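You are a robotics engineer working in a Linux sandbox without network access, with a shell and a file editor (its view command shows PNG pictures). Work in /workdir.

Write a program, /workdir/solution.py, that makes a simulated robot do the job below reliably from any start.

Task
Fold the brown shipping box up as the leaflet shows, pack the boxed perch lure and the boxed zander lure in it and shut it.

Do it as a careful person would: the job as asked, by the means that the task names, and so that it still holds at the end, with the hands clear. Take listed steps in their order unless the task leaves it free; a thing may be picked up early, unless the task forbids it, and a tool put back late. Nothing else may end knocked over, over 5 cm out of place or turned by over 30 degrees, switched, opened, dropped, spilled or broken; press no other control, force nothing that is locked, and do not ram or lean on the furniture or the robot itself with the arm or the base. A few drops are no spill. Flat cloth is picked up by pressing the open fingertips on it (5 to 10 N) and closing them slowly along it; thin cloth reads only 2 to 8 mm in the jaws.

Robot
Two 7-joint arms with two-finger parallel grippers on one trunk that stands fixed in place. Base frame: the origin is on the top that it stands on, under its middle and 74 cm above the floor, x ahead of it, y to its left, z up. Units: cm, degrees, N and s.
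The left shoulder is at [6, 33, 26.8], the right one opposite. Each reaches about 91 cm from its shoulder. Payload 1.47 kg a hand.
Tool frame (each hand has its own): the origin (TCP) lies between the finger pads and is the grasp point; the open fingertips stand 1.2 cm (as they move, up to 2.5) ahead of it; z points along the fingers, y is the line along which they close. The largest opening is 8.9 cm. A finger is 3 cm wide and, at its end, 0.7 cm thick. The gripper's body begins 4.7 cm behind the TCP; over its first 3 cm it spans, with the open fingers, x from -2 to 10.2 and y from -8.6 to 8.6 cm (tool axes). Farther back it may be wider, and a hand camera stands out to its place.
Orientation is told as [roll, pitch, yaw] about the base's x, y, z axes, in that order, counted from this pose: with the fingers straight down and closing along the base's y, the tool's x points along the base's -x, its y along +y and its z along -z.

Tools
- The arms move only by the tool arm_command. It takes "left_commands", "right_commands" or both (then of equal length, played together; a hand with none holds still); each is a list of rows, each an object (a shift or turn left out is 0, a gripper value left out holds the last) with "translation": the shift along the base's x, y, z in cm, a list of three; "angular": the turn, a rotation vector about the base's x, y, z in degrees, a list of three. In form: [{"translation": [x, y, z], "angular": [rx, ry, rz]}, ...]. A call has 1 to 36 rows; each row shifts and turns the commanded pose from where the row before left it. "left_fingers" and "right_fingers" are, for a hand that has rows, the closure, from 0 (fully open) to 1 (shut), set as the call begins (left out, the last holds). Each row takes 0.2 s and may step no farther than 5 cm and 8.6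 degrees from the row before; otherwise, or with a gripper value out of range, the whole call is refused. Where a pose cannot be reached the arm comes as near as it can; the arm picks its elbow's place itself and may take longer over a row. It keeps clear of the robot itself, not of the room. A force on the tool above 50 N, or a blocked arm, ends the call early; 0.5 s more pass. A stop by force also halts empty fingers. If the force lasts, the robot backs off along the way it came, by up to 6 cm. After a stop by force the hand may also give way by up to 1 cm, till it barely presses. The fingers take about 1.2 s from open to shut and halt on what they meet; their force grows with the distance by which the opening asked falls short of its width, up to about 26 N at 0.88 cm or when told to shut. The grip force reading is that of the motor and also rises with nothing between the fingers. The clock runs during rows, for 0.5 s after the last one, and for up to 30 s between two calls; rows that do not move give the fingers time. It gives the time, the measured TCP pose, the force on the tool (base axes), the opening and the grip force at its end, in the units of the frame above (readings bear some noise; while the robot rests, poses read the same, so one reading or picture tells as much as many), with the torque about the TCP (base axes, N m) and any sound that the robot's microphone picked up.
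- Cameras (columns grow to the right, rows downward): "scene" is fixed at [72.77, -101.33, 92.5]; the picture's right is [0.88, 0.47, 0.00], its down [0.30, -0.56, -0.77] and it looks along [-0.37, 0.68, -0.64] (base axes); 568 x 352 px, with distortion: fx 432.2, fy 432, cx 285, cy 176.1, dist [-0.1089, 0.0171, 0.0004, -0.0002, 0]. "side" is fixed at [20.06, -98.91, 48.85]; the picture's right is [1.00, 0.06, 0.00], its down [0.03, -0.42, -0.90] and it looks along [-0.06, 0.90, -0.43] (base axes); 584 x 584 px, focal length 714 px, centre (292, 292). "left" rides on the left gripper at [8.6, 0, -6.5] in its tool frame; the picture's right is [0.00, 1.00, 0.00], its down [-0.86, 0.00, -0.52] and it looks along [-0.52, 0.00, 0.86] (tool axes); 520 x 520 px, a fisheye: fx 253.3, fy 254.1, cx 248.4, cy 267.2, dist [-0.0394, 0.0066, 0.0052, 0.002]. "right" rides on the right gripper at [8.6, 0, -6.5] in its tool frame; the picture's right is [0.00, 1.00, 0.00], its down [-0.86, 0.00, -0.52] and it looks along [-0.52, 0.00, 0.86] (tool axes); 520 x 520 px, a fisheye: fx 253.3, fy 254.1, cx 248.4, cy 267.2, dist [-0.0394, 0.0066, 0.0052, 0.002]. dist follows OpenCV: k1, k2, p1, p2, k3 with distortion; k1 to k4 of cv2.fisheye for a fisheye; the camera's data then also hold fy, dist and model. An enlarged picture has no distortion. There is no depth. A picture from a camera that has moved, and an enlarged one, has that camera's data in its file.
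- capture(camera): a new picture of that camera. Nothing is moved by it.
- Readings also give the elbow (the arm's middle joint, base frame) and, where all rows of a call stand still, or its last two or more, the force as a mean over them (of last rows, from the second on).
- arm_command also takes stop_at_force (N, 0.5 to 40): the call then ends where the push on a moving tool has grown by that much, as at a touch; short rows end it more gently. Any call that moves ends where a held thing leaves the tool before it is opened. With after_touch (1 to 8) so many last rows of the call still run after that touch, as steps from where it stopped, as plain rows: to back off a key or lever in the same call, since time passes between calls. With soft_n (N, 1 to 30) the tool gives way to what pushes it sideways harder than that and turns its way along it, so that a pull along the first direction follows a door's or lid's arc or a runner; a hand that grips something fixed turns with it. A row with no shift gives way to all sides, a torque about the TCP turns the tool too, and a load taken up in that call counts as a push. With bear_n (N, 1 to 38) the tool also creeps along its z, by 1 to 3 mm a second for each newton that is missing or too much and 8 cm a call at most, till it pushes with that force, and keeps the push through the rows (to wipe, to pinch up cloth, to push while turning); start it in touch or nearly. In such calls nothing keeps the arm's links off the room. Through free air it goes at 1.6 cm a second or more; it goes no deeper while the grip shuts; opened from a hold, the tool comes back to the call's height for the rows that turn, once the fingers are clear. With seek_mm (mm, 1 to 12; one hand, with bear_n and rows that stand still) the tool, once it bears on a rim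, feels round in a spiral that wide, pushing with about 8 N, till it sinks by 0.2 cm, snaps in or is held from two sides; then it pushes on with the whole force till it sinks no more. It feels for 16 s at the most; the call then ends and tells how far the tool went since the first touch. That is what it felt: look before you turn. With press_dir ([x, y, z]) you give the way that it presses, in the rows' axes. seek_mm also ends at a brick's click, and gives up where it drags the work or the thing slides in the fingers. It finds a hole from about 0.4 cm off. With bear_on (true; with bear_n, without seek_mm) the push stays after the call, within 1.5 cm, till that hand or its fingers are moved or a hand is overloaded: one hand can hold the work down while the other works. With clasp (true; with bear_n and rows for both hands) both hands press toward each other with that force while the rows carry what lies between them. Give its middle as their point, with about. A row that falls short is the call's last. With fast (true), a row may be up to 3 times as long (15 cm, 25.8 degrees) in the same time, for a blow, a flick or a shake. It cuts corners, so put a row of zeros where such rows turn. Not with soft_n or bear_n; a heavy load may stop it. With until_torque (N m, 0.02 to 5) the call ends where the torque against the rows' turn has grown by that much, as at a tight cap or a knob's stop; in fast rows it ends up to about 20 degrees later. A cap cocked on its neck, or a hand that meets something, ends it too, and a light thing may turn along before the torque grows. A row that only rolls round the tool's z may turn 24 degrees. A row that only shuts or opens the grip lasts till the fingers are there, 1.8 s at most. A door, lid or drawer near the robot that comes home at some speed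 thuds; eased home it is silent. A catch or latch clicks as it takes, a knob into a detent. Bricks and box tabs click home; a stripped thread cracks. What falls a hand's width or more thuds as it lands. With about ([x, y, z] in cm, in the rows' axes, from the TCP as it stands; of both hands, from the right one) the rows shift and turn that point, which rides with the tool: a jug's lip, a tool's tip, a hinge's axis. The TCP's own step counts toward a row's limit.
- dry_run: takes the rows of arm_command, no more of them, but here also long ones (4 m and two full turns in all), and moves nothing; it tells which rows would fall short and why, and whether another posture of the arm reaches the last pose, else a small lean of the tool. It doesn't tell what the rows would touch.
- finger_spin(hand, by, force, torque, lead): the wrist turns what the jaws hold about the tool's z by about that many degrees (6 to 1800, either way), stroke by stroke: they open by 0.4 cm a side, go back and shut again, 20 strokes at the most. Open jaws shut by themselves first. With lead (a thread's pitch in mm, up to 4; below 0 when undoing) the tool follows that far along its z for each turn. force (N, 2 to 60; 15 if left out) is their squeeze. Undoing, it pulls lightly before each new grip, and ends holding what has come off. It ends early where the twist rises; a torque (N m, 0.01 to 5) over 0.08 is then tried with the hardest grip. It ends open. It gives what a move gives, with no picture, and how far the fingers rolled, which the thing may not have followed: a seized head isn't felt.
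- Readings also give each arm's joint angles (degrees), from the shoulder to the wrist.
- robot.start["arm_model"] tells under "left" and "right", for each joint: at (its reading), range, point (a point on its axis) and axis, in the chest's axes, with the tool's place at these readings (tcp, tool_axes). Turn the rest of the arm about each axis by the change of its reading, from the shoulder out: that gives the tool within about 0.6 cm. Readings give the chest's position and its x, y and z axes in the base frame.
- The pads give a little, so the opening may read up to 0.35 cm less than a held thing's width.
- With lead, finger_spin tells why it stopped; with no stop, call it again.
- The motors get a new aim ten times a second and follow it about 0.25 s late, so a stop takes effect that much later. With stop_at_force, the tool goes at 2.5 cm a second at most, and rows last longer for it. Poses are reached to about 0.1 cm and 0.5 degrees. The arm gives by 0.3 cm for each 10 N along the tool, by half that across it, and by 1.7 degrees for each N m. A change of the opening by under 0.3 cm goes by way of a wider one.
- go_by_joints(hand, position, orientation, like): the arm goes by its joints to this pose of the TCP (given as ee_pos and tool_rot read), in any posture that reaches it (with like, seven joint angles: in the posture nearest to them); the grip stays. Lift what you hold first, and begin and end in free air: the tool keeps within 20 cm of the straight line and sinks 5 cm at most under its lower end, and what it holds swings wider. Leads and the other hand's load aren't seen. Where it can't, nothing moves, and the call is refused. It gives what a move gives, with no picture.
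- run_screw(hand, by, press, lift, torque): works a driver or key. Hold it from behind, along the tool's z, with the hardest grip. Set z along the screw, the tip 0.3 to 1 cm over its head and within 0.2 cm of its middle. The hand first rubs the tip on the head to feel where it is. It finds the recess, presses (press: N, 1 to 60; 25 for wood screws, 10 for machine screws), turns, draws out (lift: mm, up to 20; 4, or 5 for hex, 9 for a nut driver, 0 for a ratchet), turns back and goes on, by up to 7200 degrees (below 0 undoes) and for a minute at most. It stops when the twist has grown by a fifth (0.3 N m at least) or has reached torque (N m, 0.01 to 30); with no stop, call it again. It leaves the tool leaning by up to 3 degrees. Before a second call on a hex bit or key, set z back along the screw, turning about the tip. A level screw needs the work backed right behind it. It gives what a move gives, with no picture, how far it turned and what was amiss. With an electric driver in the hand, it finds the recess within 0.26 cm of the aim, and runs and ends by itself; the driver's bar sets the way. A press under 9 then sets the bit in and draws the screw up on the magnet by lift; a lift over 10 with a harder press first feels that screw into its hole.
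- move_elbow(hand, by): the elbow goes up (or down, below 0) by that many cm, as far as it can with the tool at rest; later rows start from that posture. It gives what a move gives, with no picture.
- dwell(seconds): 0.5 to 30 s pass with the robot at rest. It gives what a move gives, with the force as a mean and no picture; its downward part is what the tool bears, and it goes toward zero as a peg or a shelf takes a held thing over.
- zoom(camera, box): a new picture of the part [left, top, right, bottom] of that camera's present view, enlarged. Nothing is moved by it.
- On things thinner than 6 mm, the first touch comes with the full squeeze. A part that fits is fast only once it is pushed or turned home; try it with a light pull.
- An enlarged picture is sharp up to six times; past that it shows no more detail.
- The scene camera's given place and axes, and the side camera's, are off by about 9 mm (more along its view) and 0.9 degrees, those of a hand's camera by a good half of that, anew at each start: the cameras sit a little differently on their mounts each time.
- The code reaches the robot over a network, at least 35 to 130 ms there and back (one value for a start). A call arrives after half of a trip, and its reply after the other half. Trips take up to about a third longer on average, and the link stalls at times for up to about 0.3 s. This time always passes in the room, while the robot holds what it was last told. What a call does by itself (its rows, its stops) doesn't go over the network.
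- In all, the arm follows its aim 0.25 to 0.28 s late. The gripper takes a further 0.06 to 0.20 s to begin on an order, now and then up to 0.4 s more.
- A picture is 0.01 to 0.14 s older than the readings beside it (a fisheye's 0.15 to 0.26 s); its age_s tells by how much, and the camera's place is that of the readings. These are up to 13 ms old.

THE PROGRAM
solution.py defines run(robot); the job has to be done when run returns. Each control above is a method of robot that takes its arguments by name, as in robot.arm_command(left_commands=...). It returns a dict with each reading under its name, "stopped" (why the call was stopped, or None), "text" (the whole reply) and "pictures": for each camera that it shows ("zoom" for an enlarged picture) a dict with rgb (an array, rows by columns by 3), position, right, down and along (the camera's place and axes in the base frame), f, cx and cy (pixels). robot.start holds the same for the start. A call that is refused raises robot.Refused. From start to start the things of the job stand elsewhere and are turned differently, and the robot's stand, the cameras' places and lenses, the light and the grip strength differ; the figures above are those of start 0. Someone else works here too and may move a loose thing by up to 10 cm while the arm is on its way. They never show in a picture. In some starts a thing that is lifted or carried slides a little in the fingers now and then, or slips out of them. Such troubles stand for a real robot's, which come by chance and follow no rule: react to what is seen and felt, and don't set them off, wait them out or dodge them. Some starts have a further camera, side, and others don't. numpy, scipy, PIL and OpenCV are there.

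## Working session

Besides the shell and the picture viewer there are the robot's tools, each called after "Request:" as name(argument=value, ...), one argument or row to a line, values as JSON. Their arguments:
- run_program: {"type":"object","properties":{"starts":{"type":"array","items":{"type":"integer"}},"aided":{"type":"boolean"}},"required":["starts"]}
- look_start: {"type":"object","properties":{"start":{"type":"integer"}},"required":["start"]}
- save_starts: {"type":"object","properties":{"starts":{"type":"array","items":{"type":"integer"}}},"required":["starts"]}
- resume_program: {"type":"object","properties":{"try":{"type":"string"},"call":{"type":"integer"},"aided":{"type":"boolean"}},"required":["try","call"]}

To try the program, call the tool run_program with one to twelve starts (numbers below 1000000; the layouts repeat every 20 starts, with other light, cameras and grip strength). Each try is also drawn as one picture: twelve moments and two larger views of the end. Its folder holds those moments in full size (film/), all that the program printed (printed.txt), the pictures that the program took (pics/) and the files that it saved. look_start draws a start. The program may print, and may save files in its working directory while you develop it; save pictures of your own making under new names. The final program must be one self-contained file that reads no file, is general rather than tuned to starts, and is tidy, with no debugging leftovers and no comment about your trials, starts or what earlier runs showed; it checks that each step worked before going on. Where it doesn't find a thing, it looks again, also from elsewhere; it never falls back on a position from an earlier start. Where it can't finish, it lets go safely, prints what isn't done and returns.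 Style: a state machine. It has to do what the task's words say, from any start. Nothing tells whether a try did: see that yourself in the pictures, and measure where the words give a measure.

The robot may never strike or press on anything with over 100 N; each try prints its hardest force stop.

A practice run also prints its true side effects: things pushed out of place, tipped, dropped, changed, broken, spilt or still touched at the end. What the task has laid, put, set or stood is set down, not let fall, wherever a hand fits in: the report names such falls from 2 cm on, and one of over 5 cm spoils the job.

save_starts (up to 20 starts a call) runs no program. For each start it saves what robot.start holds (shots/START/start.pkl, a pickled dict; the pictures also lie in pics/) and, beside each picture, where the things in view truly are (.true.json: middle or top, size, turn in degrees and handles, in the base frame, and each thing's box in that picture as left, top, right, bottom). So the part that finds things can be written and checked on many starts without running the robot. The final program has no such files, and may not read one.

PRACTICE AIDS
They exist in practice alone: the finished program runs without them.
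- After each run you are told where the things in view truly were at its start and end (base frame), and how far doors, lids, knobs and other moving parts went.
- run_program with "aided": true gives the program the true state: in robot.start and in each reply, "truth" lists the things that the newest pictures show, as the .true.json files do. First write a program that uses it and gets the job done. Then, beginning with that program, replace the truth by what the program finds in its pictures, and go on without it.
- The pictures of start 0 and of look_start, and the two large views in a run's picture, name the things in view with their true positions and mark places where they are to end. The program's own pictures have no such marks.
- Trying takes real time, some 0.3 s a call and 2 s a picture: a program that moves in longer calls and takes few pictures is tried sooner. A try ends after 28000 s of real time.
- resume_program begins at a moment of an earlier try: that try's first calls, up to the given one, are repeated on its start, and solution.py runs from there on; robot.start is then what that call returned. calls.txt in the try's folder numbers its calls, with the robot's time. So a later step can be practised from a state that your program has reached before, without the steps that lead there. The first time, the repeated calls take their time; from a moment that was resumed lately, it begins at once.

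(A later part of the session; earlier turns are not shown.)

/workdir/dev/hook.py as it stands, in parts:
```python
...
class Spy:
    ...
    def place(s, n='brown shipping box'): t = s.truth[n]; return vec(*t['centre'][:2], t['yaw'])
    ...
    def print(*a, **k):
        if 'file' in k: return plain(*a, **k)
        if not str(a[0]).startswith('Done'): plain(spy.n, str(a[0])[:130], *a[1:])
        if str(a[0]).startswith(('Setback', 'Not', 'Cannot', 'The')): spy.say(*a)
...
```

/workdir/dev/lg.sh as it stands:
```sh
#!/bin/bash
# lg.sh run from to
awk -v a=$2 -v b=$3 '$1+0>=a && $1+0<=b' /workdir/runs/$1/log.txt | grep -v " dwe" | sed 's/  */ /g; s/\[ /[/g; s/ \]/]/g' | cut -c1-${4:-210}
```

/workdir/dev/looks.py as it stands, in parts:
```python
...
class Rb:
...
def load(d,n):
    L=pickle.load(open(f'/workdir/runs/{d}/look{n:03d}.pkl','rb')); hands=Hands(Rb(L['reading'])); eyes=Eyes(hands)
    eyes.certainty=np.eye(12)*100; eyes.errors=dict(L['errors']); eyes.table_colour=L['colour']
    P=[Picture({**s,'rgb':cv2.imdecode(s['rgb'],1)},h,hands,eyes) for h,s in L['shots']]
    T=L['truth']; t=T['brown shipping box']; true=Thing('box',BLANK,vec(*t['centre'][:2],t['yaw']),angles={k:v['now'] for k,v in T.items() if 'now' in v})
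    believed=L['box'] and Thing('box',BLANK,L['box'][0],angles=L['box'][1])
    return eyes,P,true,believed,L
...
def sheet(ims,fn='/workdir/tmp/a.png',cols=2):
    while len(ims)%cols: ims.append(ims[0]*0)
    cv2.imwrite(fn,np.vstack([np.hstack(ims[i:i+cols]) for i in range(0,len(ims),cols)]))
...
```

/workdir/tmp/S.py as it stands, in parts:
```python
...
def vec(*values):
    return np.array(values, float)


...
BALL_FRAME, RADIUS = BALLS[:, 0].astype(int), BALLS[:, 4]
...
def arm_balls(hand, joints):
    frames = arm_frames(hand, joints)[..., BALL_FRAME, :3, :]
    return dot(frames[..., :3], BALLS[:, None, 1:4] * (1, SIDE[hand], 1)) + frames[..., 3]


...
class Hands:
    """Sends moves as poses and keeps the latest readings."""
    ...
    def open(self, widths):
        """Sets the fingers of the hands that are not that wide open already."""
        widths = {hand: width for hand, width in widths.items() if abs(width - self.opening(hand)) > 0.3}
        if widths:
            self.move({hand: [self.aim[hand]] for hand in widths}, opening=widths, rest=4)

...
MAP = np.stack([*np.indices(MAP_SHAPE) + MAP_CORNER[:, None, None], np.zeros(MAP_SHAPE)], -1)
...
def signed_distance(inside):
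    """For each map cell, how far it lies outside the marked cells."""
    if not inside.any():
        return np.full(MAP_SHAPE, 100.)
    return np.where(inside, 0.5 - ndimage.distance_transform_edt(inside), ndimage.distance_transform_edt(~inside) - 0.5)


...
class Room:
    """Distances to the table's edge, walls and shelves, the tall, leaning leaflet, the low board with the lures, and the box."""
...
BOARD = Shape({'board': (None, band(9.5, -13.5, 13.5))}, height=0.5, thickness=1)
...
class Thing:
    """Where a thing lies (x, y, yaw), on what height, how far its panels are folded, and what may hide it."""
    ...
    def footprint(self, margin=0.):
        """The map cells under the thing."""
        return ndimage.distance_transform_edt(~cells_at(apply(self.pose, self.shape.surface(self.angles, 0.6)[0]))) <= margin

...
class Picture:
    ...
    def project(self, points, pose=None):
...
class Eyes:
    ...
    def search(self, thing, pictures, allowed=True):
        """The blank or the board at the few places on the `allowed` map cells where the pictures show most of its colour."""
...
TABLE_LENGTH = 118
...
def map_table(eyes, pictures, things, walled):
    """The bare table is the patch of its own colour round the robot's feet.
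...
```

```bash
cd /workdir/dev; cat src/e_sight.py
```

```text
# ---------------------------------------------------------------- seeing

# A thing's colour next to the table's, as tests that must all hold: weights of log red, green and blue, and a least sum.
# The first test alone brings out its edges. The box is brown, the perch lure's card green and the zander lure's yellow.
TINTS = {'table': vec((-1, 0, 1, -0.16)), 'box': vec((1, 0, -1, 0.22)),
         'perch': vec((-1.5, 1.8, -0.3, 0), (0, 6, -6, -0.3)),
         'zander': vec((0, 1.5, -1.5, 0.38), (8, -8, 0, 0.32), (-8, 8, 0, -2.2))}

# How well an outline must agree with the pictures to be taken at all, and to be taken without a further search.
LIKELY, SURE = 0.3, 0.65


def robot_blobs(hands, viewer):
    """Balls (centre, radius) that cover what the robot may hide from a hand's camera."""
    links = [(start, end, radius + 0.8) for start, end, radius in STAND]
    for hand in SIDE:
        joints = position(arm_frames(hand, hands.joints(hand)))
        links += [(joints[a], joints[b], radius) for a, b, radius in ((0, 2, 8), (2, 4, 8.5), (4, 6, 6))
                  if hand != viewer or a == 0]
        half, tip = hands.opening(hand) / 2, tip_ahead(hands.opening(hand))
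        parts = [((0, 0, -15), (0, 0, -7), 5.5), ((-4, 0, -10), (9, 0, -8.5), 3)] if hand != viewer else []
        for side in (1, -1):
            parts += [((x, side * (half + 0.5), tip - 0.6), (x, side * (half + 0.8), tip - 4), 1.15) for x in (-1, 0, 1)]
            parts += [((0, side * (half + 1), tip - 4.6), (0, side * (half + 3.8), tip - 6.4), 2),
                      ((0, side * (half + 3.8), tip - 6.4), (0, 0, -5), 2)]
        links += [(*apply(hands.pose(hand), vec(start, end)), radius) for start, end, radius in parts]
    return [(centre, radius) for start, end, radius in links
            for centre in np.linspace(np.maximum(start, (-99, -99, 0)), end, 2 + int(2 * length(end - start) / radius))]


class Picture:
    """A hand camera's picture in log colours, with a mask of what the robot does not hide."""

    def __init__(self, shot, hand, hands, eyes):
        self.shot, self.hand, self.eyes = shot, hand, eyes
        self.mount = shift(vec(*shot['position']))
        self.mount[:3, :3] = np.column_stack([shot['right'], shot['down'], shot['along']])
        self.logs = np.log(cv2.GaussianBlur(np.asarray(shot['rgb'], np.float32), (0, 0), 0.7) + 4)
        self.bright, self.tints = self.logs.mean(2), {}
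        clear = (self.bright > math.log(13)).astype(np.uint8)
        clear[int(shot['cy'] + 0.6 * shot['f']):] = 0
        centres, radii = map(np.array, zip(*robot_blobs(hands, hand)))
        pixels, ahead = self.project(centres)
        distances = length(centres - position(self.mount))
        for pixel, distance, radius in zip(pixels[ahead], distances[ahead], radii[ahead]):
            size = shot['f'] * math.asin(min(radius / distance, 0.6))
            cv2.circle(clear, np.round(pixel).astype(int).tolist(), round(size), 0, -1)
        self.clear = cv2.erode(clear, np.ones((7, 7)), borderValue=0)

    @property
    def pose(self):
        error = self.eyes.errors[self.hand]
        return self.mount @ moved(np.eye(4), error[:3], error[3:])

    def project(self, points, pose=None):
        pose = self.pose if pose is None else pose
        local = (points - position(pose)) @ pose[:3, :3]
        sideways = length(local[..., :2]) + 1e-9
        angle = np.arctan2(sideways, local[..., 2])
        spread = angle * np.polyval([*self.shot['dist'][::-1], 1], np.minimum(angle, 1.4) ** 2) / sideways
        scale, centre = vec(self.shot['f'], self.shot['fy']), vec(self.shot['cx'], self.shot['cy'])
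        return centre + scale * local[..., :2] * spread[..., None], angle < 1.45

    @staticmethod
    def sample(image, pixels):
        rows_and_columns = [pixels[..., 1].ravel(), pixels[..., 0].ravel()]
        return ndimage.map_coordinates(image, rows_and_columns, np.float32, order=1).reshape(pixels.shape[:-1])

    def at(self, image, points):
        """The image's values where these points show, and whether they show."""
        pixels, ahead = self.project(points)
        return self.sample(image, pixels), ahead & (self.sample(self.clear, pixels) > 0.5)

    def tint(self, name, tests=None):
        """Above 0 where the colour is the thing's."""
        if (name, tests) not in self.tints:
            colours = self.logs - self.eyes.table_colour[self.hand]
            self.tints[name, tests] = np.min([colours @ test[:3] - test[3] for test in TINTS[name][:tests]], 0)
        return self.tints[name, tests]

    def face(self, image, card):
        """The image's values over as much of a card as shows."""
        points = apply(card.pose, block(np.linspace(-6, 6, 25), np.linspace(-1.6, 1.6, 9), [CARD.height]))
        values, shown = self.at(image, points)
        return values[shown & in_sight(card.behind or card, points, position(self.pose))]

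    def silhouette(self, thing):
        mask = np.zeros(self.clear.shape, np.uint8)
        for frame, rim in zip(thing.frames(), thing.shape.rims):
            pixels, ahead = self.project(apply(frame, rim))
            if ahead.sum() > 2:
                cv2.fillPoly(mask, [np.round(pixels[ahead] * 16).astype(np.int32)], 1, shift=4)
        return mask


def in_sight(thing, points, eye):
    """Whether none of the thing's panels lies between the eye and each point."""
    free = np.ones(len(points), bool)
    for i, frame in enumerate(np.linalg.inv(thing.frames())):
        start, rays = apply(frame, points), apply(frame, eye[None]) - apply(frame, points)
        share = (thing.shape.height - start[:, 2]) / (rays[:, 2] + 1e-9)
        between = (share * length(rays) > 0.4) & (share < 1)
        free[between] &= ~thing.shape.covers(i, (start + share[:, None] * rays)[between], 0.1)
    return free


class Edges:
    """A thing's edges as one picture should show them, and how strongly it shows edges beside each."""
    OFFSETS = np.linspace(-1, 1, 41)

    def __init__(self, thing, picture, reach):
        shape, eye = thing.shape, position(picture.pose)
        frames = thing.frames()
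        points = dot(frames[shape.owner, :3, :3], shape.marks[:, None]) + position(frames[shape.owner])
        tangents = dot(frames[shape.owner, :3, :3], shape.tangents[:, None])
        creased = np.array([abs(thing.angles.get(name, 0)) > 15 for name in shape.names])[shape.owner] | ~shape.hinged
        shown = picture.at(picture.clear, points)[1] & in_sight(thing, points, eye) & in_sight(thing.behind or thing, points, eye)
        self.marks = np.flatnonzero(creased & shown)
        points, tangents, owner = points[self.marks], tangents[self.marks], shape.owner[self.marks]
        across = unit(np.cross(tangents, points - eye))
        self.pixels = picture.project(points)[0]
        along = picture.project(points + 0.25 * tangents)[0] - self.pixels
        self.normals = unit(along[:, ::-1] * (1, -1))
        self.scale = np.abs(dot(picture.project(points + 0.1 * across)[0] - self.pixels, self.normals)) * 10
        self.share = np.minimum(length(along) * 4 / self.scale, 1)

        # Against the table an edge shows as a step in colour; against card or the brown floor, as a change of brightness.
        covered = picture.silhouette(thing)
        probe = self.normals * (2 + 0.3 * self.scale[:, None])
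        self.outward = np.round(picture.sample(covered, self.pixels - probe) - picture.sample(covered, self.pixels + probe))
        neighbour = np.where(shape.hinged[self.marks], np.array(shape.parents)[owner], owner)
        bulge = np.maximum(*[np.abs(dot(frames[i, :3, 2], across)) for i in (owner, neighbour)])
        self.rim = self.outward * bulge * shape.thickness / 2 * self.scale
        self.steps = self.OFFSETS * np.maximum(reach * self.scale, 2.5)[:, None]
        line = self.pixels[:, None] + (self.rim[:, None] + self.steps)[..., None] * self.normals[:, None]
        strip = line + np.multiply.outer([-1, 0, 1], along)[:, :, None]
        tints, brights = ([picture.sample(image, strip + side * self.normals[:, None]).mean(0) for side in (-half, half)]
                          for image, half in ((picture.tint(thing.name, 1), 1.5), (picture.bright, 1)))
        colour, shade = self.outward[:, None] * (tints[0] - tints[1]) / (0.06 if shape is CARD else 0.1), np.abs(brights[0] - brights[1]) / 0.05
        within, beyond = (picture.sample(picture.tint(thing.name), line[np.arange(len(line)), 20 + side * self.outward.astype(int)])
                          for side in (-20, 20))
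        self.coloured = (self.outward != 0) & ((beyond < 0) | (thing.shape is not BLANK))
        self.own = (within > -0.25) | (thing.shape is not CARD)
        self.strength = np.where(self.coloured[:, None], colour, shade * (np.minimum(*tints) > -0.05)) * picture.sample(picture.clear, line)

    def matches(self):
        """Each edge's distance in pixels from the best edge in the picture, and how far that is to be trusted."""
        best = np.argmax(np.sqrt(np.maximum(self.strength, 0)) * (1 - 0.4 * self.OFFSETS ** 2), 1)
        peak = self.strength[np.arange(len(best)), best]
        near = np.abs(self.steps - self.steps[np.arange(len(best)), best, None]) < 3
        weights = np.maximum(self.strength - 0.6 * peak[:, None], 0) * near + 1e-9
        trust = np.clip(peak - 0.7, 0, 1) * self.share * np.where(self.coloured, 1, 0.25)
        return (weights * self.steps).sum(1) / weights.sum(1), trust * (best > 0) * (best < len(self.OFFSETS) - 1)

    def agreement(self):
        """For each edge, from -1 if the picture shows none near to 1 if it shows a clear one."""
        return np.clip((self.strength * (1 - 0.5 * self.OFFSETS ** 2)).max(1) * self.own - 1, -1, 1) * self.share


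def best_places(grid, yaws, points, kinds, maps, count=5):
    """The few places on a grid where a pattern of points gathers most, each point from the map of its kind in `maps(yaw)`."""
    rows, columns, _ = grid.shape
    scores = np.zeros((len(yaws), rows, columns), np.float32)
    for score, yaw in zip(scores, yaws):
        padded = np.pad(maps(yaw), ((0, 0), (40, 40), (40, 40)))
        cells = np.round(apply(turn(Z, yaw), points)[:, :2] / length(grid[1, 0] - grid[0, 0])).astype(int) + 40
        for kind, (i, j) in zip(kinds, cells):
            score += padded[kind, i:i + rows, j:j + columns]
    peaks = np.argwhere((scores == ndimage.maximum_filter(scores, 7, mode='wrap')) & (scores > max(0.4 * scores.max(), 0)))
    return [vec(*grid[i, j, :2], yaws[k]) for k, i, j in sorted(peaks, key=lambda peak: -scores[tuple(peak)])[:count]]


class Eyes:
    """Takes pictures, fits the things to them and learns on the way how the cameras sit on their mounts."""

    def __init__(self, hands):
        self.hands = hands
        self.errors, self.certainty, self.table_colour = dict.fromkeys(SIDE, np.zeros(6)), None, {}

    def look(self, *cameras):
        self.hands.wait(0.5)
        return [Picture(self.hands.call('capture', camera=hand)['pictures'][hand], hand, self.hands, self) for hand in cameras or SIDE]

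    def learn_table_colour(self, pictures):
        """The table is the least red of what lies round the robot's feet."""
        for hand in SIDE:
            colours = []
            for picture in (picture for picture in pictures if picture.hand == hand):
                pixels, ahead = picture.project(block(range(-4, 27), range(-36, 37), [0]))
                pixels = pixels[ahead & (picture.sample(picture.clear, pixels) > 0.5)].astype(int)
                colours.append(picture.logs[pixels[:, 1], pixels[:, 0]])
            colours = np.concatenate(colours)
            warmth = colours[:, 0] - colours[:, 2]
            self.table_colour[hand] = np.median(colours[np.abs(warmth - np.percentile(warmth, 15)) < 0.05], 0)

    def evidence(self, name, pictures, height, slack=0.):
        """A map of how much the pictures show of a thing's colour at that height: from -1 (none) to 1, and 0 where hidden."""
        seen = [picture.at(picture.tint(name), MAP + height * Z) for picture in pictures]
        votes = sum(np.clip((values + slack) * 15, -1, 1) * shown for values, shown in seen)
        return votes / np.maximum(sum(shown * 1 for _, shown in seen), 1)

    def fit(self, thing, pictures, free=(), reaches=(1.2, 0.7, 0.4, 0.4), learn=False):
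        """The thing, moved and with its `free` panels turned so that its edges lie on those in the pictures."""
        count = 4 + len(free)
        size = count + 12 + 6 * len(pictures)
        firmness = 0.5 if thing.level > 3 else 1e6
        prior = np.diag(np.r_[[0.01] * 3, firmness, [0.02] * len(free), [0] * 12, np.tile([100] * 3 + [50] * 3, len(pictures))])
        prior[count:count + 12, count:count + 12] = self.certainty + (0 if learn else 1e6) * np.eye(12)
        total = np.zeros(size)

        def altered(change):
            angles = {name: thing.angles.get(name, 0) + change[4 + k] for k, name in enumerate(free)}
            return replace(thing.changed(thing.place + change[:3], **angles), level=thing.level + change[3])

        def marks(change):
            frames = altered(change).frames()[thing.shape.owner]
            return dot(frames[:, :3, :3], thing.shape.marks[:, None]) + position(frames)

        for reach in reaches:
            points = marks(np.zeros(count))
            nudged = [marks(0.05 * step) for step in np.eye(count)]
            slopes, misses, trusts = [], [], []
            for n, picture in enumerate(pictures):
                edges = Edges(thing, picture, reach)
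                seen = [picture.project(each[edges.marks])[0] for each in nudged]
                seen += [picture.project(points[edges.marks], picture.pose @ moved(np.eye(4), step[:3], step[3:]))[0] for step in 0.05 * np.eye(6)]
                effect = dot(np.array(seen) - edges.pixels, edges.normals).T / 0.05
                slope = np.zeros((len(effect), size))
                slope[:, :count] = effect[:, :count]
                for first in (count + 6 * list(SIDE).index(picture.hand), count + 12 + 6 * n):
                    slope[:, first:first + 6] = effect[:, count:]
                slopes.append(slope)
                miss, trust = edges.matches()
                misses.append(miss)
                trusts.append(trust)
            slope, miss, trust = map(np.concatenate, (slopes, misses, trusts))
            change = np.zeros(size)
            for tolerance in np.geomspace(6 * reach, 0.8, 6):
                weights = trust / (1 + ((miss - slope @ change) / tolerance) ** 2) ** 2
                normal = slope.T * weights @ slope + prior
                change = np.linalg.solve(normal, slope.T * weights @ miss - prior @ total)
            thing = altered(change)
            total[:count + 12] += change[:count + 12]
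            for k, hand in enumerate(SIDE):
                self.errors[hand] = self.errors[hand] + change[count + 6 * k:count + 6 * k + 6]
        if learn:
            self.certainty = np.linalg.inv(np.linalg.inv(normal)[count:count + 12, count:count + 12])
        return thing

    def quality(self, thing, pictures):
        """How well the thing's outline agrees with the pictures, from -1 to 1, and on how many points that rests."""
        edges = [Edges(thing, picture, 0.35) for picture in pictures]
        agreement = np.concatenate([each.agreement()[each.outward != 0] for each in edges])
        return agreement.sum() / (sum(each.share[each.outward != 0].sum() for each in edges) + 5), len(agreement)

    def measure(self, thing, pictures, states):
        """The thing as it is believed to be or in one of these states, whichever explains the pictures best.

        Also gives its lead over the states that differ much from it.
        """
        options = [thing, *(thing.changed(**state) for state in states)]
        scores = np.array([self.likeness(option, pictures) for option in options])
        angles = np.array([[option.angles.get(panel, 0) for panel in states[0]] for option in options])
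        best = np.argmax(scores - np.minimum(np.abs(angles - angles[0]).max(1) / 8, 2))
        lead = scores[best] - scores[np.abs(angles - angles[best]).max(1) > 20].max()
        return self.fit(options[best], pictures, [panel for panel in states[0] if panel != 'wall top'], (0.7, 0.4, 0.3)), lead

    @staticmethod
    def likeness(thing, pictures):
        """How well the pictures show the thing's edges, less how much they show of other colours within its outline."""
        score = 0
        for picture in pictures:
            foreign = np.clip(-picture.tint(thing.name) * 15, 0, 1) * picture.clear
            pixels_per_cm = picture.shot['f'] / length(position(picture.pose) - position(thing.pose))
            score += Edges(thing, picture, 0.4).agreement().sum() - (foreign * picture.silhouette(thing)).sum() / pixels_per_cm ** 2
        return score

    def find(self, thing, pictures):
        """The thing near its last place or else anywhere; None if the pictures do not show it."""
        raised = [panel for panel, angle in thing.angles.items() if abs(angle) > 10 and panel != 'wall top']
        found = self.fit(thing, pictures, raised)
        if self.quality(found, pictures)[0] < SURE:
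            found = self.best([found, *(self.search_card if thing.shape is CARD else self.search)(thing, pictures)], pictures)
        elif thing.shape is BLANK:
            found = self.fit(found, pictures, raised, (0.4, 0.3), learn=True)
        return found and replace(found, angles=dict(thing.angles))

    def best(self, things, pictures, least=LIKELY):
        qualities = [self.quality(thing, pictures) for thing in things]
        scores = [(quality * count, n) for n, (quality, count) in enumerate(qualities) if quality > least]
        return things[max(scores)[1]] if scores else None

    @staticmethod
    def mottled(card, pictures):
        """Whether a card's place shows a lure's mixed colours rather than plain brown; this holds even in the box's shade."""
        faces = [picture.face(picture.logs @ vec(-1.3, 2.3, -1), card) for picture in pictures]
        spreads = [np.ptp(np.percentile(values, (25, 90))) for values in faces if len(values) > 90]
        return bool(spreads) and np.mean(spreads) > 0.055

    def calibrate(self, pictures):
        """Finds the flat blank and, by its outline, how the cameras sit; None if it is not to be seen."""
        self.errors, self.certainty = dict.fromkeys(SIDE, np.zeros(6)), np.eye(12) / 0.4 ** 2
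        self.learn_table_colour(pictures)
        blank = self.best(self.search(Thing('box', BLANK), pictures), pictures, -0.3)
        return blank and self.best([self.fit(blank, pictures, reaches=(1.2, 0.7, 0.4, 0.4, 0.3), learn=True)], pictures)

    def search(self, thing, pictures, allowed=True):
        """The blank or the board at the few places on the `allowed` map cells where the pictures show most of its colour."""
        width = int(np.ptp(np.concatenate(thing.shape.outlines)[:, 0])) + 4
        points = thing.shape.surface(thing.angles, 3 if thing.shape is BLANK else 1.2)[0]
        if thing.shape is BOARD:
            points = points[~BOARD.covers(0, points, -2)]
        heights, levels = np.unique(np.round(points[:, 2] / 1.5) * 1.5, return_inverse=True)
        evidence = np.array([self.evidence(thing.name, pictures, height) for height in heights])
        evidence = (evidence - ndimage.grey_opening(evidence, (1, width, width))) * allowed
        places = best_places(MAP, range(0, 360 if thing.shape is BLANK else 180, 6), points, levels, lambda yaw: evidence)
        return [self.fit(thing.changed(place), pictures, reaches=(2, 1.2, 0.7, 0.4)) for place in places]

    def search_card(self, card, pictures):
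        """A card at the few places near its last one where its colour rises most over the surroundings, all along its edges."""
        steps, rise = np.arange(-27, 27, 0.25), 0
        grid = position(card.pose) + block(steps, steps, [CARD.height]).reshape(len(steps), -1, 3)
        for picture in pictures:
            values, shown = picture.at(picture.tint(card.name, 1), grid)
            near = ndimage.maximum_filter(picture.at(picture.tint(card.name), grid)[0], 4) > -0.05
            rise += np.stack(np.gradient(values), -1) * (ndimage.binary_erosion(shown) & near)[..., None]
        points, _, edges = CARD.spaced(CARD.outlines[0], 0.8, 0.5)
        places = best_places(grid, range(0, 180, 3), points, edges, lambda yaw: [
            ndimage.maximum_filter(np.clip(rise @ way[:2] * 20, -1, 1), 2) for way in apply(turn(Z, yaw), CARD.inward[0])], 12)
        places = [place + 180 * Z * round((card.place[2] - place[2]) / 180) for place in places]
        cards = [self.fit(card.changed(place), pictures, reaches=(0.5, 0.4, 0.4)) for place in places]
        return [card for card in cards if self.credible(card, pictures)]

    def credible(self, card, pictures):
        """Whether a card shows a good outline and its own colour, and does not run through a wall of the box."""
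        quality, count = self.quality(card, pictures)
        tints = np.concatenate([picture.face(picture.tint(card.name), card) for picture in pictures])
        return quality > 0.52 and count > 30 and (tints > -0.04).sum() > 0.2 * len(tints) and not 0.05 < card.share_inside() < 0.95
```

```bash
cd /workdir/dev; cat > t_.py <<'E'
from looks import *
seen=set()
for d in sorted(glob.glob('/workdir/runs/0[56]*_start*'))[::-1]:
    d=d.split('/')[-1]; n=int(d.split('start')[1].split('_')[0])%20 if d.split('start')[1].isdigit() else None
    if n is None or n in seen or not os.path.exists(f'/workdir/runs/{d}/look002.pkl'): continue
    try:
        e1,P1,true,bel,L1=load(d,1); e2,P2,true,bel,L2=load(d,2); e3,_,_,_,L3=load(d,3)
    except Exception as x: continue
    if L3['call']>40: continue
    seen.add(n)
    for p in P1+P2: p.eyes=e3
    P=P1+P2; T=L3['truth']; 
    if 'order board' not in T: T=L2['truth']
    t=T['order board']; board=Thing('box',BOARD,vec(*t['centre'][:2],t['yaw']))
    R=pickle.load(open(f'/workdir/shots/{n}/start.pkl','rb')); room=Room(Hands(Rb(R)))
    things, walled = true.footprint(3) | board.footprint(3), np.sign(board.place[1])
    outward=-walled*MAP[...,1]; bare=map_table(e3,P,things,walled); end=np.percentile(np.where(bare, outward, 0).max(1)[bare.any(1)], 70)
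    corner=np.max(-outward[signed_distance(board.footprint())<0])
    wall = max(room.span[int(walled < 0)], np.clip(TABLE_LENGTH - end, corner + 1, corner + 4.5))
    print(n,d,'end',end,'118-end',118-end,'corner',corner,'board',board.place,'span %.1f'%room.span[int(walled<0)],'wall %.1f'%wall, 'bare far', np.max(-outward[bare]))
E
python3 t_.py | sort -n; grep -h "leant" ../runs/05[0-9]*/log.txt | cut -c1-200;  grep -l "leant" ../runs/*/*.txt
```

```text
0 065_start20 end 70.0 118-end 48.0 corner 42.0 board [24.6 28.9  1. ] span 45.0 wall 46.5 bare far 45.0
1 058_start21 end 69.0 118-end 49.0 corner 36.0 board [ 29.   22.4 174. ] span 45.0 wall 45.0 bare far 45.0
2 058_start22 end 60.0 118-end 58.0 corner 41.0 board [ 26.5  31.3 -89. ] span 45.0 wall 45.5 bare far 45.0
3 065_start23 end 69.0 118-end 49.0 corner 44.0 board [ 25.   28.6 164. ] span 45.0 wall 48.5 bare far 45.0
5 062_start25 end 40.0 118-end 78.0 corner 61.0 board [ 18.3 -50.7 -87. ] span 67.1 wall 67.1 bare far 45.0
7 056_start27 end 65.0 118-end 53.0 corner 36.0 board [ 27.   25.8 -93. ] span 48.1 wall 48.1 bare far 45.0
9 065_start29 end 70.0 118-end 48.0 corner 40.0 board [28.  24.5 18. ] span 45.0 wall 45.0 bare far 45.0
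10 058_start30 end 43.5 118-end 74.5 corner 65.0 board [ 9.8 54.3 84. ] span 67.1 wall 69.5 bare far 45.0
13 059_start33 end 40.0 118-end 78.0 corner 64.0 board [  8.3 -52.2 101. ] span 67.2 wall 68.5 bare far 45.0
14 059_start34 end 45.0 118-end 73.0 corner 59.0 board [  7.5  49.5 -89. ] span 67.2 wall 67.2 bare far 45.0
15 054_start15 end 50.0 118-end 68.0 corner 62.0 board [ 28.2  49.1 107. ] span 51.5 wall 66.5 bare far 45.0
16 062_start36 end 40.0 118-end 78.0 corner 77.0 board [ 10.5 -61.7 -14. ] span 67.2 wall 78.0 bare far 45.0
17 065_start37 end 55.0 118-end 63.0 corner 58.0 board [28.7 45.9 76. ] span 45.0 wall 62.5 bare far 45.0
18 062_start38 end 40.0 118-end 78.0 corner 73.0 board [ 7.5 56.6 27. ] span 67.2 wall 77.5 bare far 45.0
19 062_start39 end 50.0 118-end 68.0 corner 60.0 board [ 13.1  50.1 -95. ] span 54.1 wall 64.5 bare far 45.0
167   359 go_  l* tip[-12.5 -27.   19.4] F[-0.4  0.   0. ] o0.0 q[  7 -12  -9 133  -4  53  32] dq38  the left forearm leant on something, up to 44 N hardest press of base, trunk or arm so far: 41 N st
172   366 go_  l* tip[-12.5 -27.3  19.2] F[ 0.1 -2.2 -0.4] o0.0 q[  7 -12  -8 133  -5  52  31] dq66  the left forearm leant on something, up to 130 N hardest press of base, trunk or arm so far: 93 N s
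177   373 go_  l* tip[-12.4 -26.6  19.4] F[-1.2  0.2  0.2] o0.0 q[  7 -13  -8 135  -6  51  32] dq66  the left forearm leant on something, up to 53 N hardest press of base, trunk or arm so far: 93 N st
182   380 go_  l* tip[-13.2 -28.5  17.7] F[ 0.7 -0.8  0.1] o0.0 q[ 12 -10 -13 135 -12  46  33] dq60  the left forearm leant on something, up to 27 N hardest press of base, trunk or arm so far: 93 N st
187   388 go_  l* tip[-13.  -27.9  17.9] F[-0.2 -0.6 -0.4] o0.0 q[ 12 -12 -12 137 -14  45  34] dq62  the left forearm leant on something, up to 52 N hardest press of base, trunk or arm so far: 93 N st
182   384 go_  l* tip[ 5.8 18.3 18.5] F[-0.4 -0.2 -0.4] o0.0 q[ 86 -16  -7 143   0  36 117] dq17  the right upper arm leant on something, up to 20 N stops so far: 1 stopped (right hand): the arm was b
../runs/035_start15/printed.txt
../runs/041_start1/printed.txt
../runs/041_start4/printed.txt
../runs/058_start25/log.txt
../runs/059_start36/log.txt
../runs/065_start23/log.txt
```

```bash
cd /workdir/dev; cat > t_.py <<'E'
from looks import *
ims=[]
for d in ('065_start23','065_start20','065_start29','065_start37'):
    e3=load(d,3)[0]; best=[]
    for n in (1,2):
        e,P,true,bel,L=load(d,n); p=P[0]; p.eyes=e3
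        ys=np.arange(30,75,.1) if d!='065_start37' else np.arange(45,90,.1); xs=np.arange(-10,45,.1)
        g=np.stack([*np.meshgrid(xs,ys[::-1]),np.zeros((len(ys),len(xs)))],-1)
        px,ah=p.project(g); im=cv2.remap(np.asarray(p.shot['rgb'])[:,:,::-1].copy(),px[...,0].astype('f4'),px[...,1].astype('f4'),1)
        im=np.clip(im*1.5,0,255).astype('u1')[:300]if 0 else np.clip(im*1.5,0,255).astype('u1')[150:]
        for y in range(30,90,2):
            r=int((ys[-1]-y)*10)-150
            if 0<r<300: cv2.line(im,(0,r),(25,r),(0,255,0),1); cv2.line(im,(270,r),(280,r),(0,255,0),1); cv2.putText(im,str(y),(28,r+4),0,.35,(0,255,0))
        ims.append(im)
sheet(ims)
E
python3 t_.py
```

```text
(no output)
```

View /workdir/tmp/a.png

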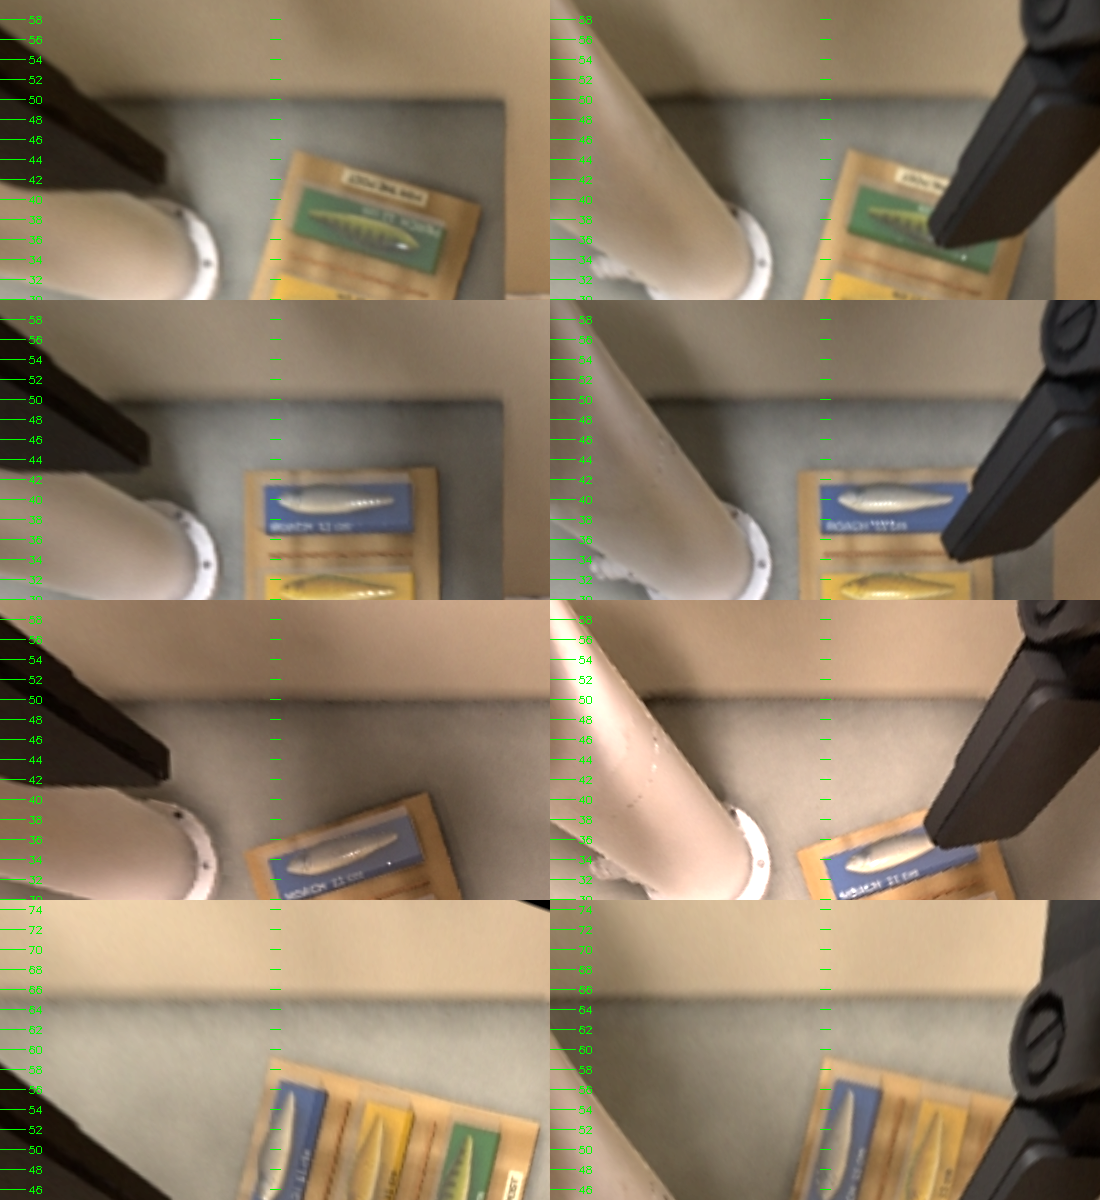

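```bash
cd /workdir/dev; cat > t_.py <<'E'
from looks import *
q0=vec(55,21,7,101,-3,59,-127); q1=vec(21,-34,9,141,6,72,-73)
for f in (.6,.8,.9,1,1.1,1.2,1.3,1.49):
    q=q0+f*(q1-q0); b=arm_balls('left',q); i=np.argmax(b[:,1]+RADIUS); print(f,q,i,b[i],b[i,1]+RADIUS[i])
# largest y reached without contact in all logs of the y=50 layouts
import re
rows=[]
for f in glob.glob('/workdir/runs/0[56]*_start*/log.txt'):
    d=f.split('/')[-2]; 
    try: n=int(d.split('start')[1])%20
    except: continue
    if n not in (0,1,3,9,4,6,8): continue
    for l in open(f):
        m=re.search(r'go_ +l\*.*? q\[([^\]]*)\]',l)
        if m:
            q=vec(*map(float,m[1].split())); b=arm_balls('left',q); i=np.argmax(b[:,1]+RADIUS); rows.append((b[i,1]+RADIUS[i],d,l.split()[0],i,b[i].round(0).tolist(),'leant' in l))
for r in sorted(rows)[::-1][:12]: print(r)
E
python3 t_.py; ls ../shots/3/ ../shots/3/pics ../shots/0/pics
```

```text
0.6 [ 34.6 -12.    8.2 125.    2.4  66.8 -94.6] 5 [ 8.8 37.4 56.7] 42.569608957563545
0.8 [ 27.8 -23.    8.6 133.    4.2  69.4 -83.8] 5 [ 3.2 40.3 56.1] 45.479027008180694
0.9 [ 24.4 -28.5   8.8 137.    5.1  70.7 -78.4] 5 [ 0.3 41.2 55.5] 46.4270687262323
1 [ 21. -34.   9. 141.   6.  72. -73.] 5 [-2.7 41.8 54.5] 47.01797916848231
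1.1 [ 17.6 -39.5   9.2 145.    6.9  73.3 -67.6] 5 [-5.7 42.  53.3] 47.24781490562971
1.2 [ 14.2 -45.    9.4 149.    7.8  74.6 -62.2] 5 [-8.6 41.9 51.9] 47.12122868884168
1.3 [ 10.8 -50.5   9.6 153.    8.7  75.9 -56.8] 5 [-11.4  41.5  50.2] 46.65134704190324
1.49 [  4.3 -61.   10.  160.6  10.4  78.4 -46.5] 5 [-16.2  39.7  46.5] 44.89515421323979
(np.float64(48.205011589844375), '056_start23', '41', np.int64(11), [30.0, 44.0, 38.0], False)
(np.float64(47.85571667536042), '056_start23', '112', np.int64(11), [30.0, 43.0, 38.0], False)
(np.float64(47.338496514319765), '056_start23', '21', np.int64(11), [30.0, 43.0, 38.0], False)
(np.float64(47.32719690353684), '056_start23', '71', np.int64(11), [31.0, 43.0, 38.0], False)
(np.float64(47.0520895442577), '056_start23', '19', np.int64(22), [44.0, 45.0, 67.0], False)
(np.float64(47.01797916848231), '065_start23', '526', np.int64(5), [-3.0, 42.0, 55.0], True)
(np.float64(46.02037600170814), '056_start23', '49', np.int64(22), [43.0, 44.0, 40.0], False)
(np.float64(44.67213595499958), '050_start0', '8', np.int64(1), [1.0, 39.0, 27.0], False)
(np.float64(44.58908408037834), '050_start0', '2', np.int64(1), [1.0, 39.0, 27.0], False)
(np.float64(44.23767664178218), '056_start20', '85', np.int64(1), [1.0, 39.0, 27.0], False)
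(np.float64(44.145158603819155), '065_start23', '464', np.int64(1), [1.0, 39.0, 27.0], False)
(np.float64(44.066854522609475), '053_start0', '3', np.int64(5), [4.0, 39.0, 57.0], False)
../shots/0/pics:
000_left.json
000_left.png
000_left.true.json
000_right.json
000_right.png
000_right.true.json
000_scene.json
000_scene.png
000_scene.true.json
000_side.json
000_side.png
000_side.true.json

../shots/3/:
pics
start.pkl

../shots/3/pics:
000_left.json
000_left.png
000_left.true.json
000_right.json
000_right.png
000_right.true.json
000_scene.json
000_scene.png
000_scene.true.json
000_side.json
000_side.png
000_side.true.json
```

```bash
cd /workdir/dev; cat > t_.py <<'E'
from looks import *
ims=[cv2.resize(cv2.imread(f),(700,int(700*cv2.imread(f).shape[0]/cv2.imread(f).shape[1]))) for f in ('/workdir/shots/3/pics/000_side.png','/workdir/shots/0/pics/000_side.png')]
h=max(i.shape[0] for i in ims); ims=[np.pad(i,((0,h-i.shape[0]),(0,0),(0,0))) for i in ims]
sheet(ims)
E
python3 t_.py; cat ../runs/041_start1/printed.txt | grep -B2 -A2 leant | cut -c1-300 | head -20
```

```text
  TEXT 1 the left forearm leant on something, up to 60 N
  TEXT 1 hardest press of base, trunk or arm so far: 59 N
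  TEXT 1 stopped (left hand): the arm was blocked; the commanded pose is now the measured one
--
left [24.9, -17.6, -13.3, 118.9, 10.7, 87.3, 29.3] [2.97, 35.66, 56.47] 8.5
right [22.3, -36.9, -0.1, 134.2, -0.1, 82.8, 22.2] [-6.35, -38.2, 53.43] 8.5
  TEXT 5 the left forearm leant on something, up to 33 N
  TEXT 5 hardest press of base, trunk or arm so far: 59 N
  TEXT 5 stopped (left hand): the arm was blocked; the commanded pose is now the measured one
--
left [17.0, -24.3, -4.4, 125.4, 9.3, 85.7, -3.8] [-0.82, 35.39, 55.69] 13.8
right [19.8, -40.7, -0.5, 139.8, -0.3, 80.9, -70.7] [-8.29, -38.35, 52.15] 13.8
  TEXT 9 the left forearm leant on something, up to 21 N
  TEXT 9 hardest press of base, trunk or arm so far: 59 N
  TEXT 9 stopped (left hand): the arm was blocked (forearm on something outside); the commanded pose is now the measured one
```

View /workdir/tmp/a.png

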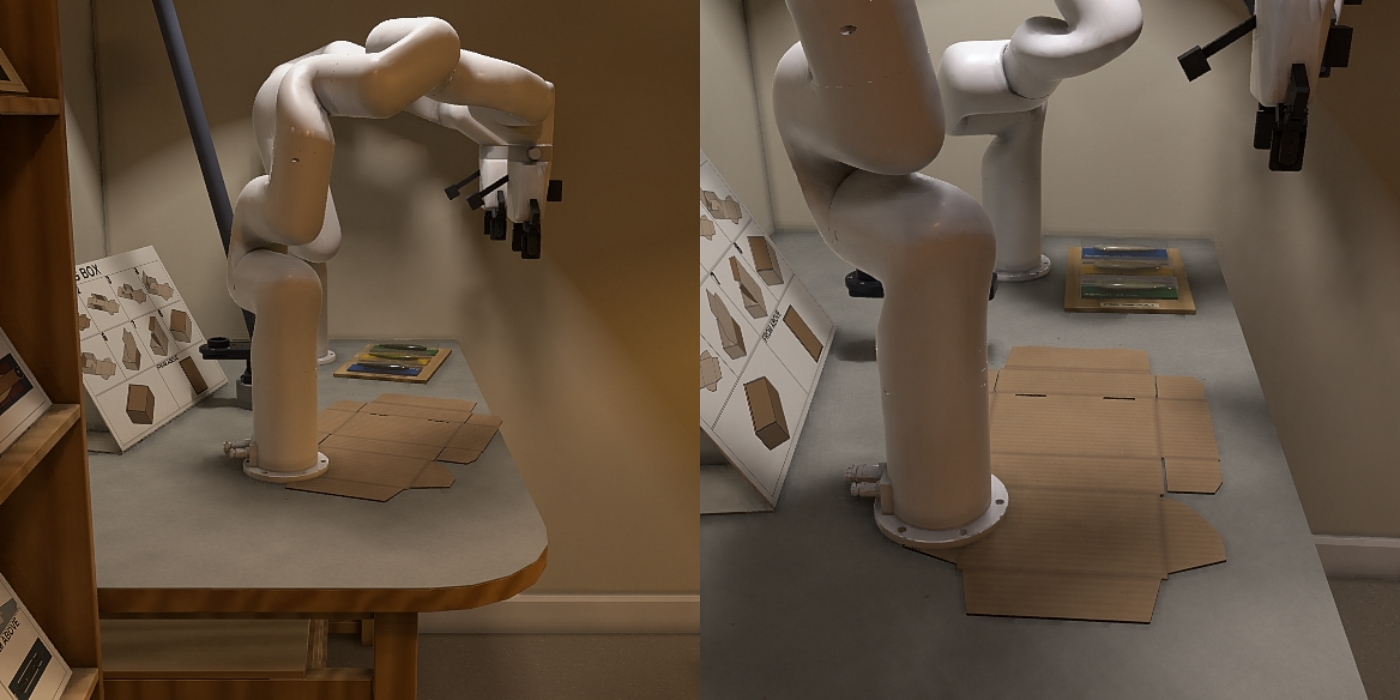

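```bash
cd /workdir/dev; ./lg.sh 065_start20 10 40 330; cat src/a_geometry.py | sed -n 1,60p; cat mkroom.py
```

```text
 10 18 look2 [17.8 -16.6 180.] 
 10 18 track perch moved [0. -7.7 -0.7] error [-0. 0.1 -0.6] -0.0 quality 0.97 192 
 10 18 track zander moved [-0.1 0.8 0.1] error [0. 0. 0.1] -0.0 quality 0.97 192 
 10 18 PLAY drag_blank right .. at [17.7 -16.6 179.8] score 6.1 cpu 7
 11 27 arm r* tip[-12.3 -1.6 29.] F[0.8 1.1 0.2] o0.0 
 12 29 go_ r* tip[2. -9. 12.3] F[0.1 0.6 0.6] o0.0 q[17 -52 50 159 42 67 -145] dq3 
 13 33 go_ l* tip[-17.2 -38.7 37.2] F[0.3 1.1 0.2] o8.9 q[-31 -40 32 119 20 96 24] dq2 
 17 34 look3 [17.8 -16.6 180.] 
 17 34 track box moved [0. 0. -0.1] error [-0.1 0. -0.2] -0.0 quality 0.96 267 
 18 35 arm r* tip[2. -9. 12.3] F[-0. 1. -0.7] o0.0 
 19 40 arm stop_at_force=6 r* tip[2. -9. 1.2] F[0. -0.4 0.1] o0.0 DEV19 q[22 -20 57 167 36 28 -135] mutual23.5 
 20 43 arm stop_at_force=2 r* tip[1.9 -9. 0.3] F[-0.4 0.2 0.8] o0.0 (touch)
 21 45 arm bear_n=8 r* tip[1.9 -9. 0.3] F[1.8 3. 7.3] o0.0 
 22 46 arm bear_n=8 r* tip[0.1 -10. 0.3] F[-0. 0.1 1.] o0.0 stops so far: 1, the hardest at 50 N stopped in row 6 (right hand): the force on the tool passed its limit at 50 N (the readings are from after the stop); the commanded pose is now the me 
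 22 46 Setback: stopped in row 6 (right hand): the force on the tool passed its limit at 50 N (the readings are from after the stop); the commanded pose is now the measured one.
 24 51 arm r* tip[0.1 -9.9 14.6] F[0.5 -0.1 0.4] o0.0 
 27 52 look4 [18.5 -16.1 179.] 
 27 52 track box moved [0.7 0.5 -0.8] error [-0.1 0. 0.] -0.0 quality 0.97 285 
 27 52 PLAY drag_blank right .. at [18.4 -16.1 179.] score 7.1 cpu 10
 28 55 go_ r* tip[2.4 -8.4 12.3] F[-1.6 -0.3 0.] o0.0 q[16 -52 51 159 42 67 -146] dq3 
 29 57 go_ l* tip[-16.8 -45.4 27.2] F[0.4 -0.2 -0.1] o8.9 q[-43 -46 37 137 26 84 44] dq0 
 33 58 look5 [18.5 -16.1 179.] 
 33 58 track box moved [-0. -0. -0.] error [-0.1 0. 0.] -0.0 quality 0.96 201 
 34 59 arm r* tip[2.5 -8.4 12.3] F[-0. 0.8 0.7] o0.0 
 35 64 arm stop_at_force=6 r* tip[2.4 -8.5 1.2] F[0.6 -0.7 0.7] o0.0 DEV20 q[21 -19 57 167 35 28 -135] mutual22.2 
 36 67 arm stop_at_force=2 r* tip[2.5 -8.5 0.3] F[0.8 -0.2 0.5] o0.0 (touch)
 37 69 arm bear_n=8 r* tip[2.5 -8.5 0.3] F[-0.4 2.3 7.9] o0.0 
 38 76 arm bear_n=8 r* tip[-13.8 -18.7 0.3] F[3.2 1.7 7.] o0.0 
 39 78 arm r* tip[-13.9 -18.8 16.2] F[0.4 0.1 -0.2] o0.0 DEV8 q[-7 -4 59 127 4 55 -130] mutual25.2 
"""Folds the brown shipping box, packs the perch and the zander lure and shuts the lid.

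Lengths are in cm, angles in degrees, forces in N; a pose is a 4 x 4 matrix.
The box's own axes: x to its right side, y to its back wall, z up, from the middle of its floor.
"""
import itertools
import math
from collections import Counter
from contextlib import suppress
from dataclasses import dataclass, field, replace
from functools import cache, partial

import cv2
import numpy as np
from scipy import ndimage, sparse
from scipy.sparse.csgraph import dijkstra
from scipy.spatial import cKDTree
from scipy.spatial.transform import Rotation

X, Y, Z = np.eye(3)


class Setback(Exception):
    """A step did not go as planned; the job looks again and carries on from what it sees."""
    hands = ()


class OutOfReach(Setback):
    """The robot would not take one of these hands where it was sent."""
    problem = 'cannot go there'

    def __init__(self, hands):
        super().__init__(f'the {" or ".join(hands)} arm {self.problem}')
        self.hands = list(hands)


class Bump(OutOfReach):
    """An arm ran into something on its way."""
    problem = 'ran into something'


class NoWay(OutOfReach):
    """No way was found on which an arm keeps clear of everything."""
    problem = 'has no free way'


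class Stuck(Exception):
    """The job cannot be finished."""


# ---------------------------------------------------------------- geometry

def vec(*values):
    return np.array(values, float)


def dot(a, b):
    return np.einsum('...i,...i', a, b)


from rebuild import *
import glob,io,contextlib
seen={}
for d in sorted(os.path.basename(p) for p in glob.glob('/workdir/runs/0[5-9]*') if os.path.exists(p+'/look002.pkl')):
    if 'look2' in open(f'/workdir/runs/{d}/log.txt').read()[:2500] and int(d[:3])>=53 and int(d[:3])!=55: seen[int(d.split('start')[1])%20]=d
for n,d in sorted(seen.items()):
    with contextlib.redirect_stdout(io.StringIO()): job,P,T=surveyed(d)
    M={k:getattr(job.room,k) for k in ('off_table','tall','low','walls','leaning')}; M['box']=job.box.place
    pickle.dump(M,open(f'/workdir/tmp/room{n}.pkl','wb')); print(n,d,job.box.place.round(1))
```

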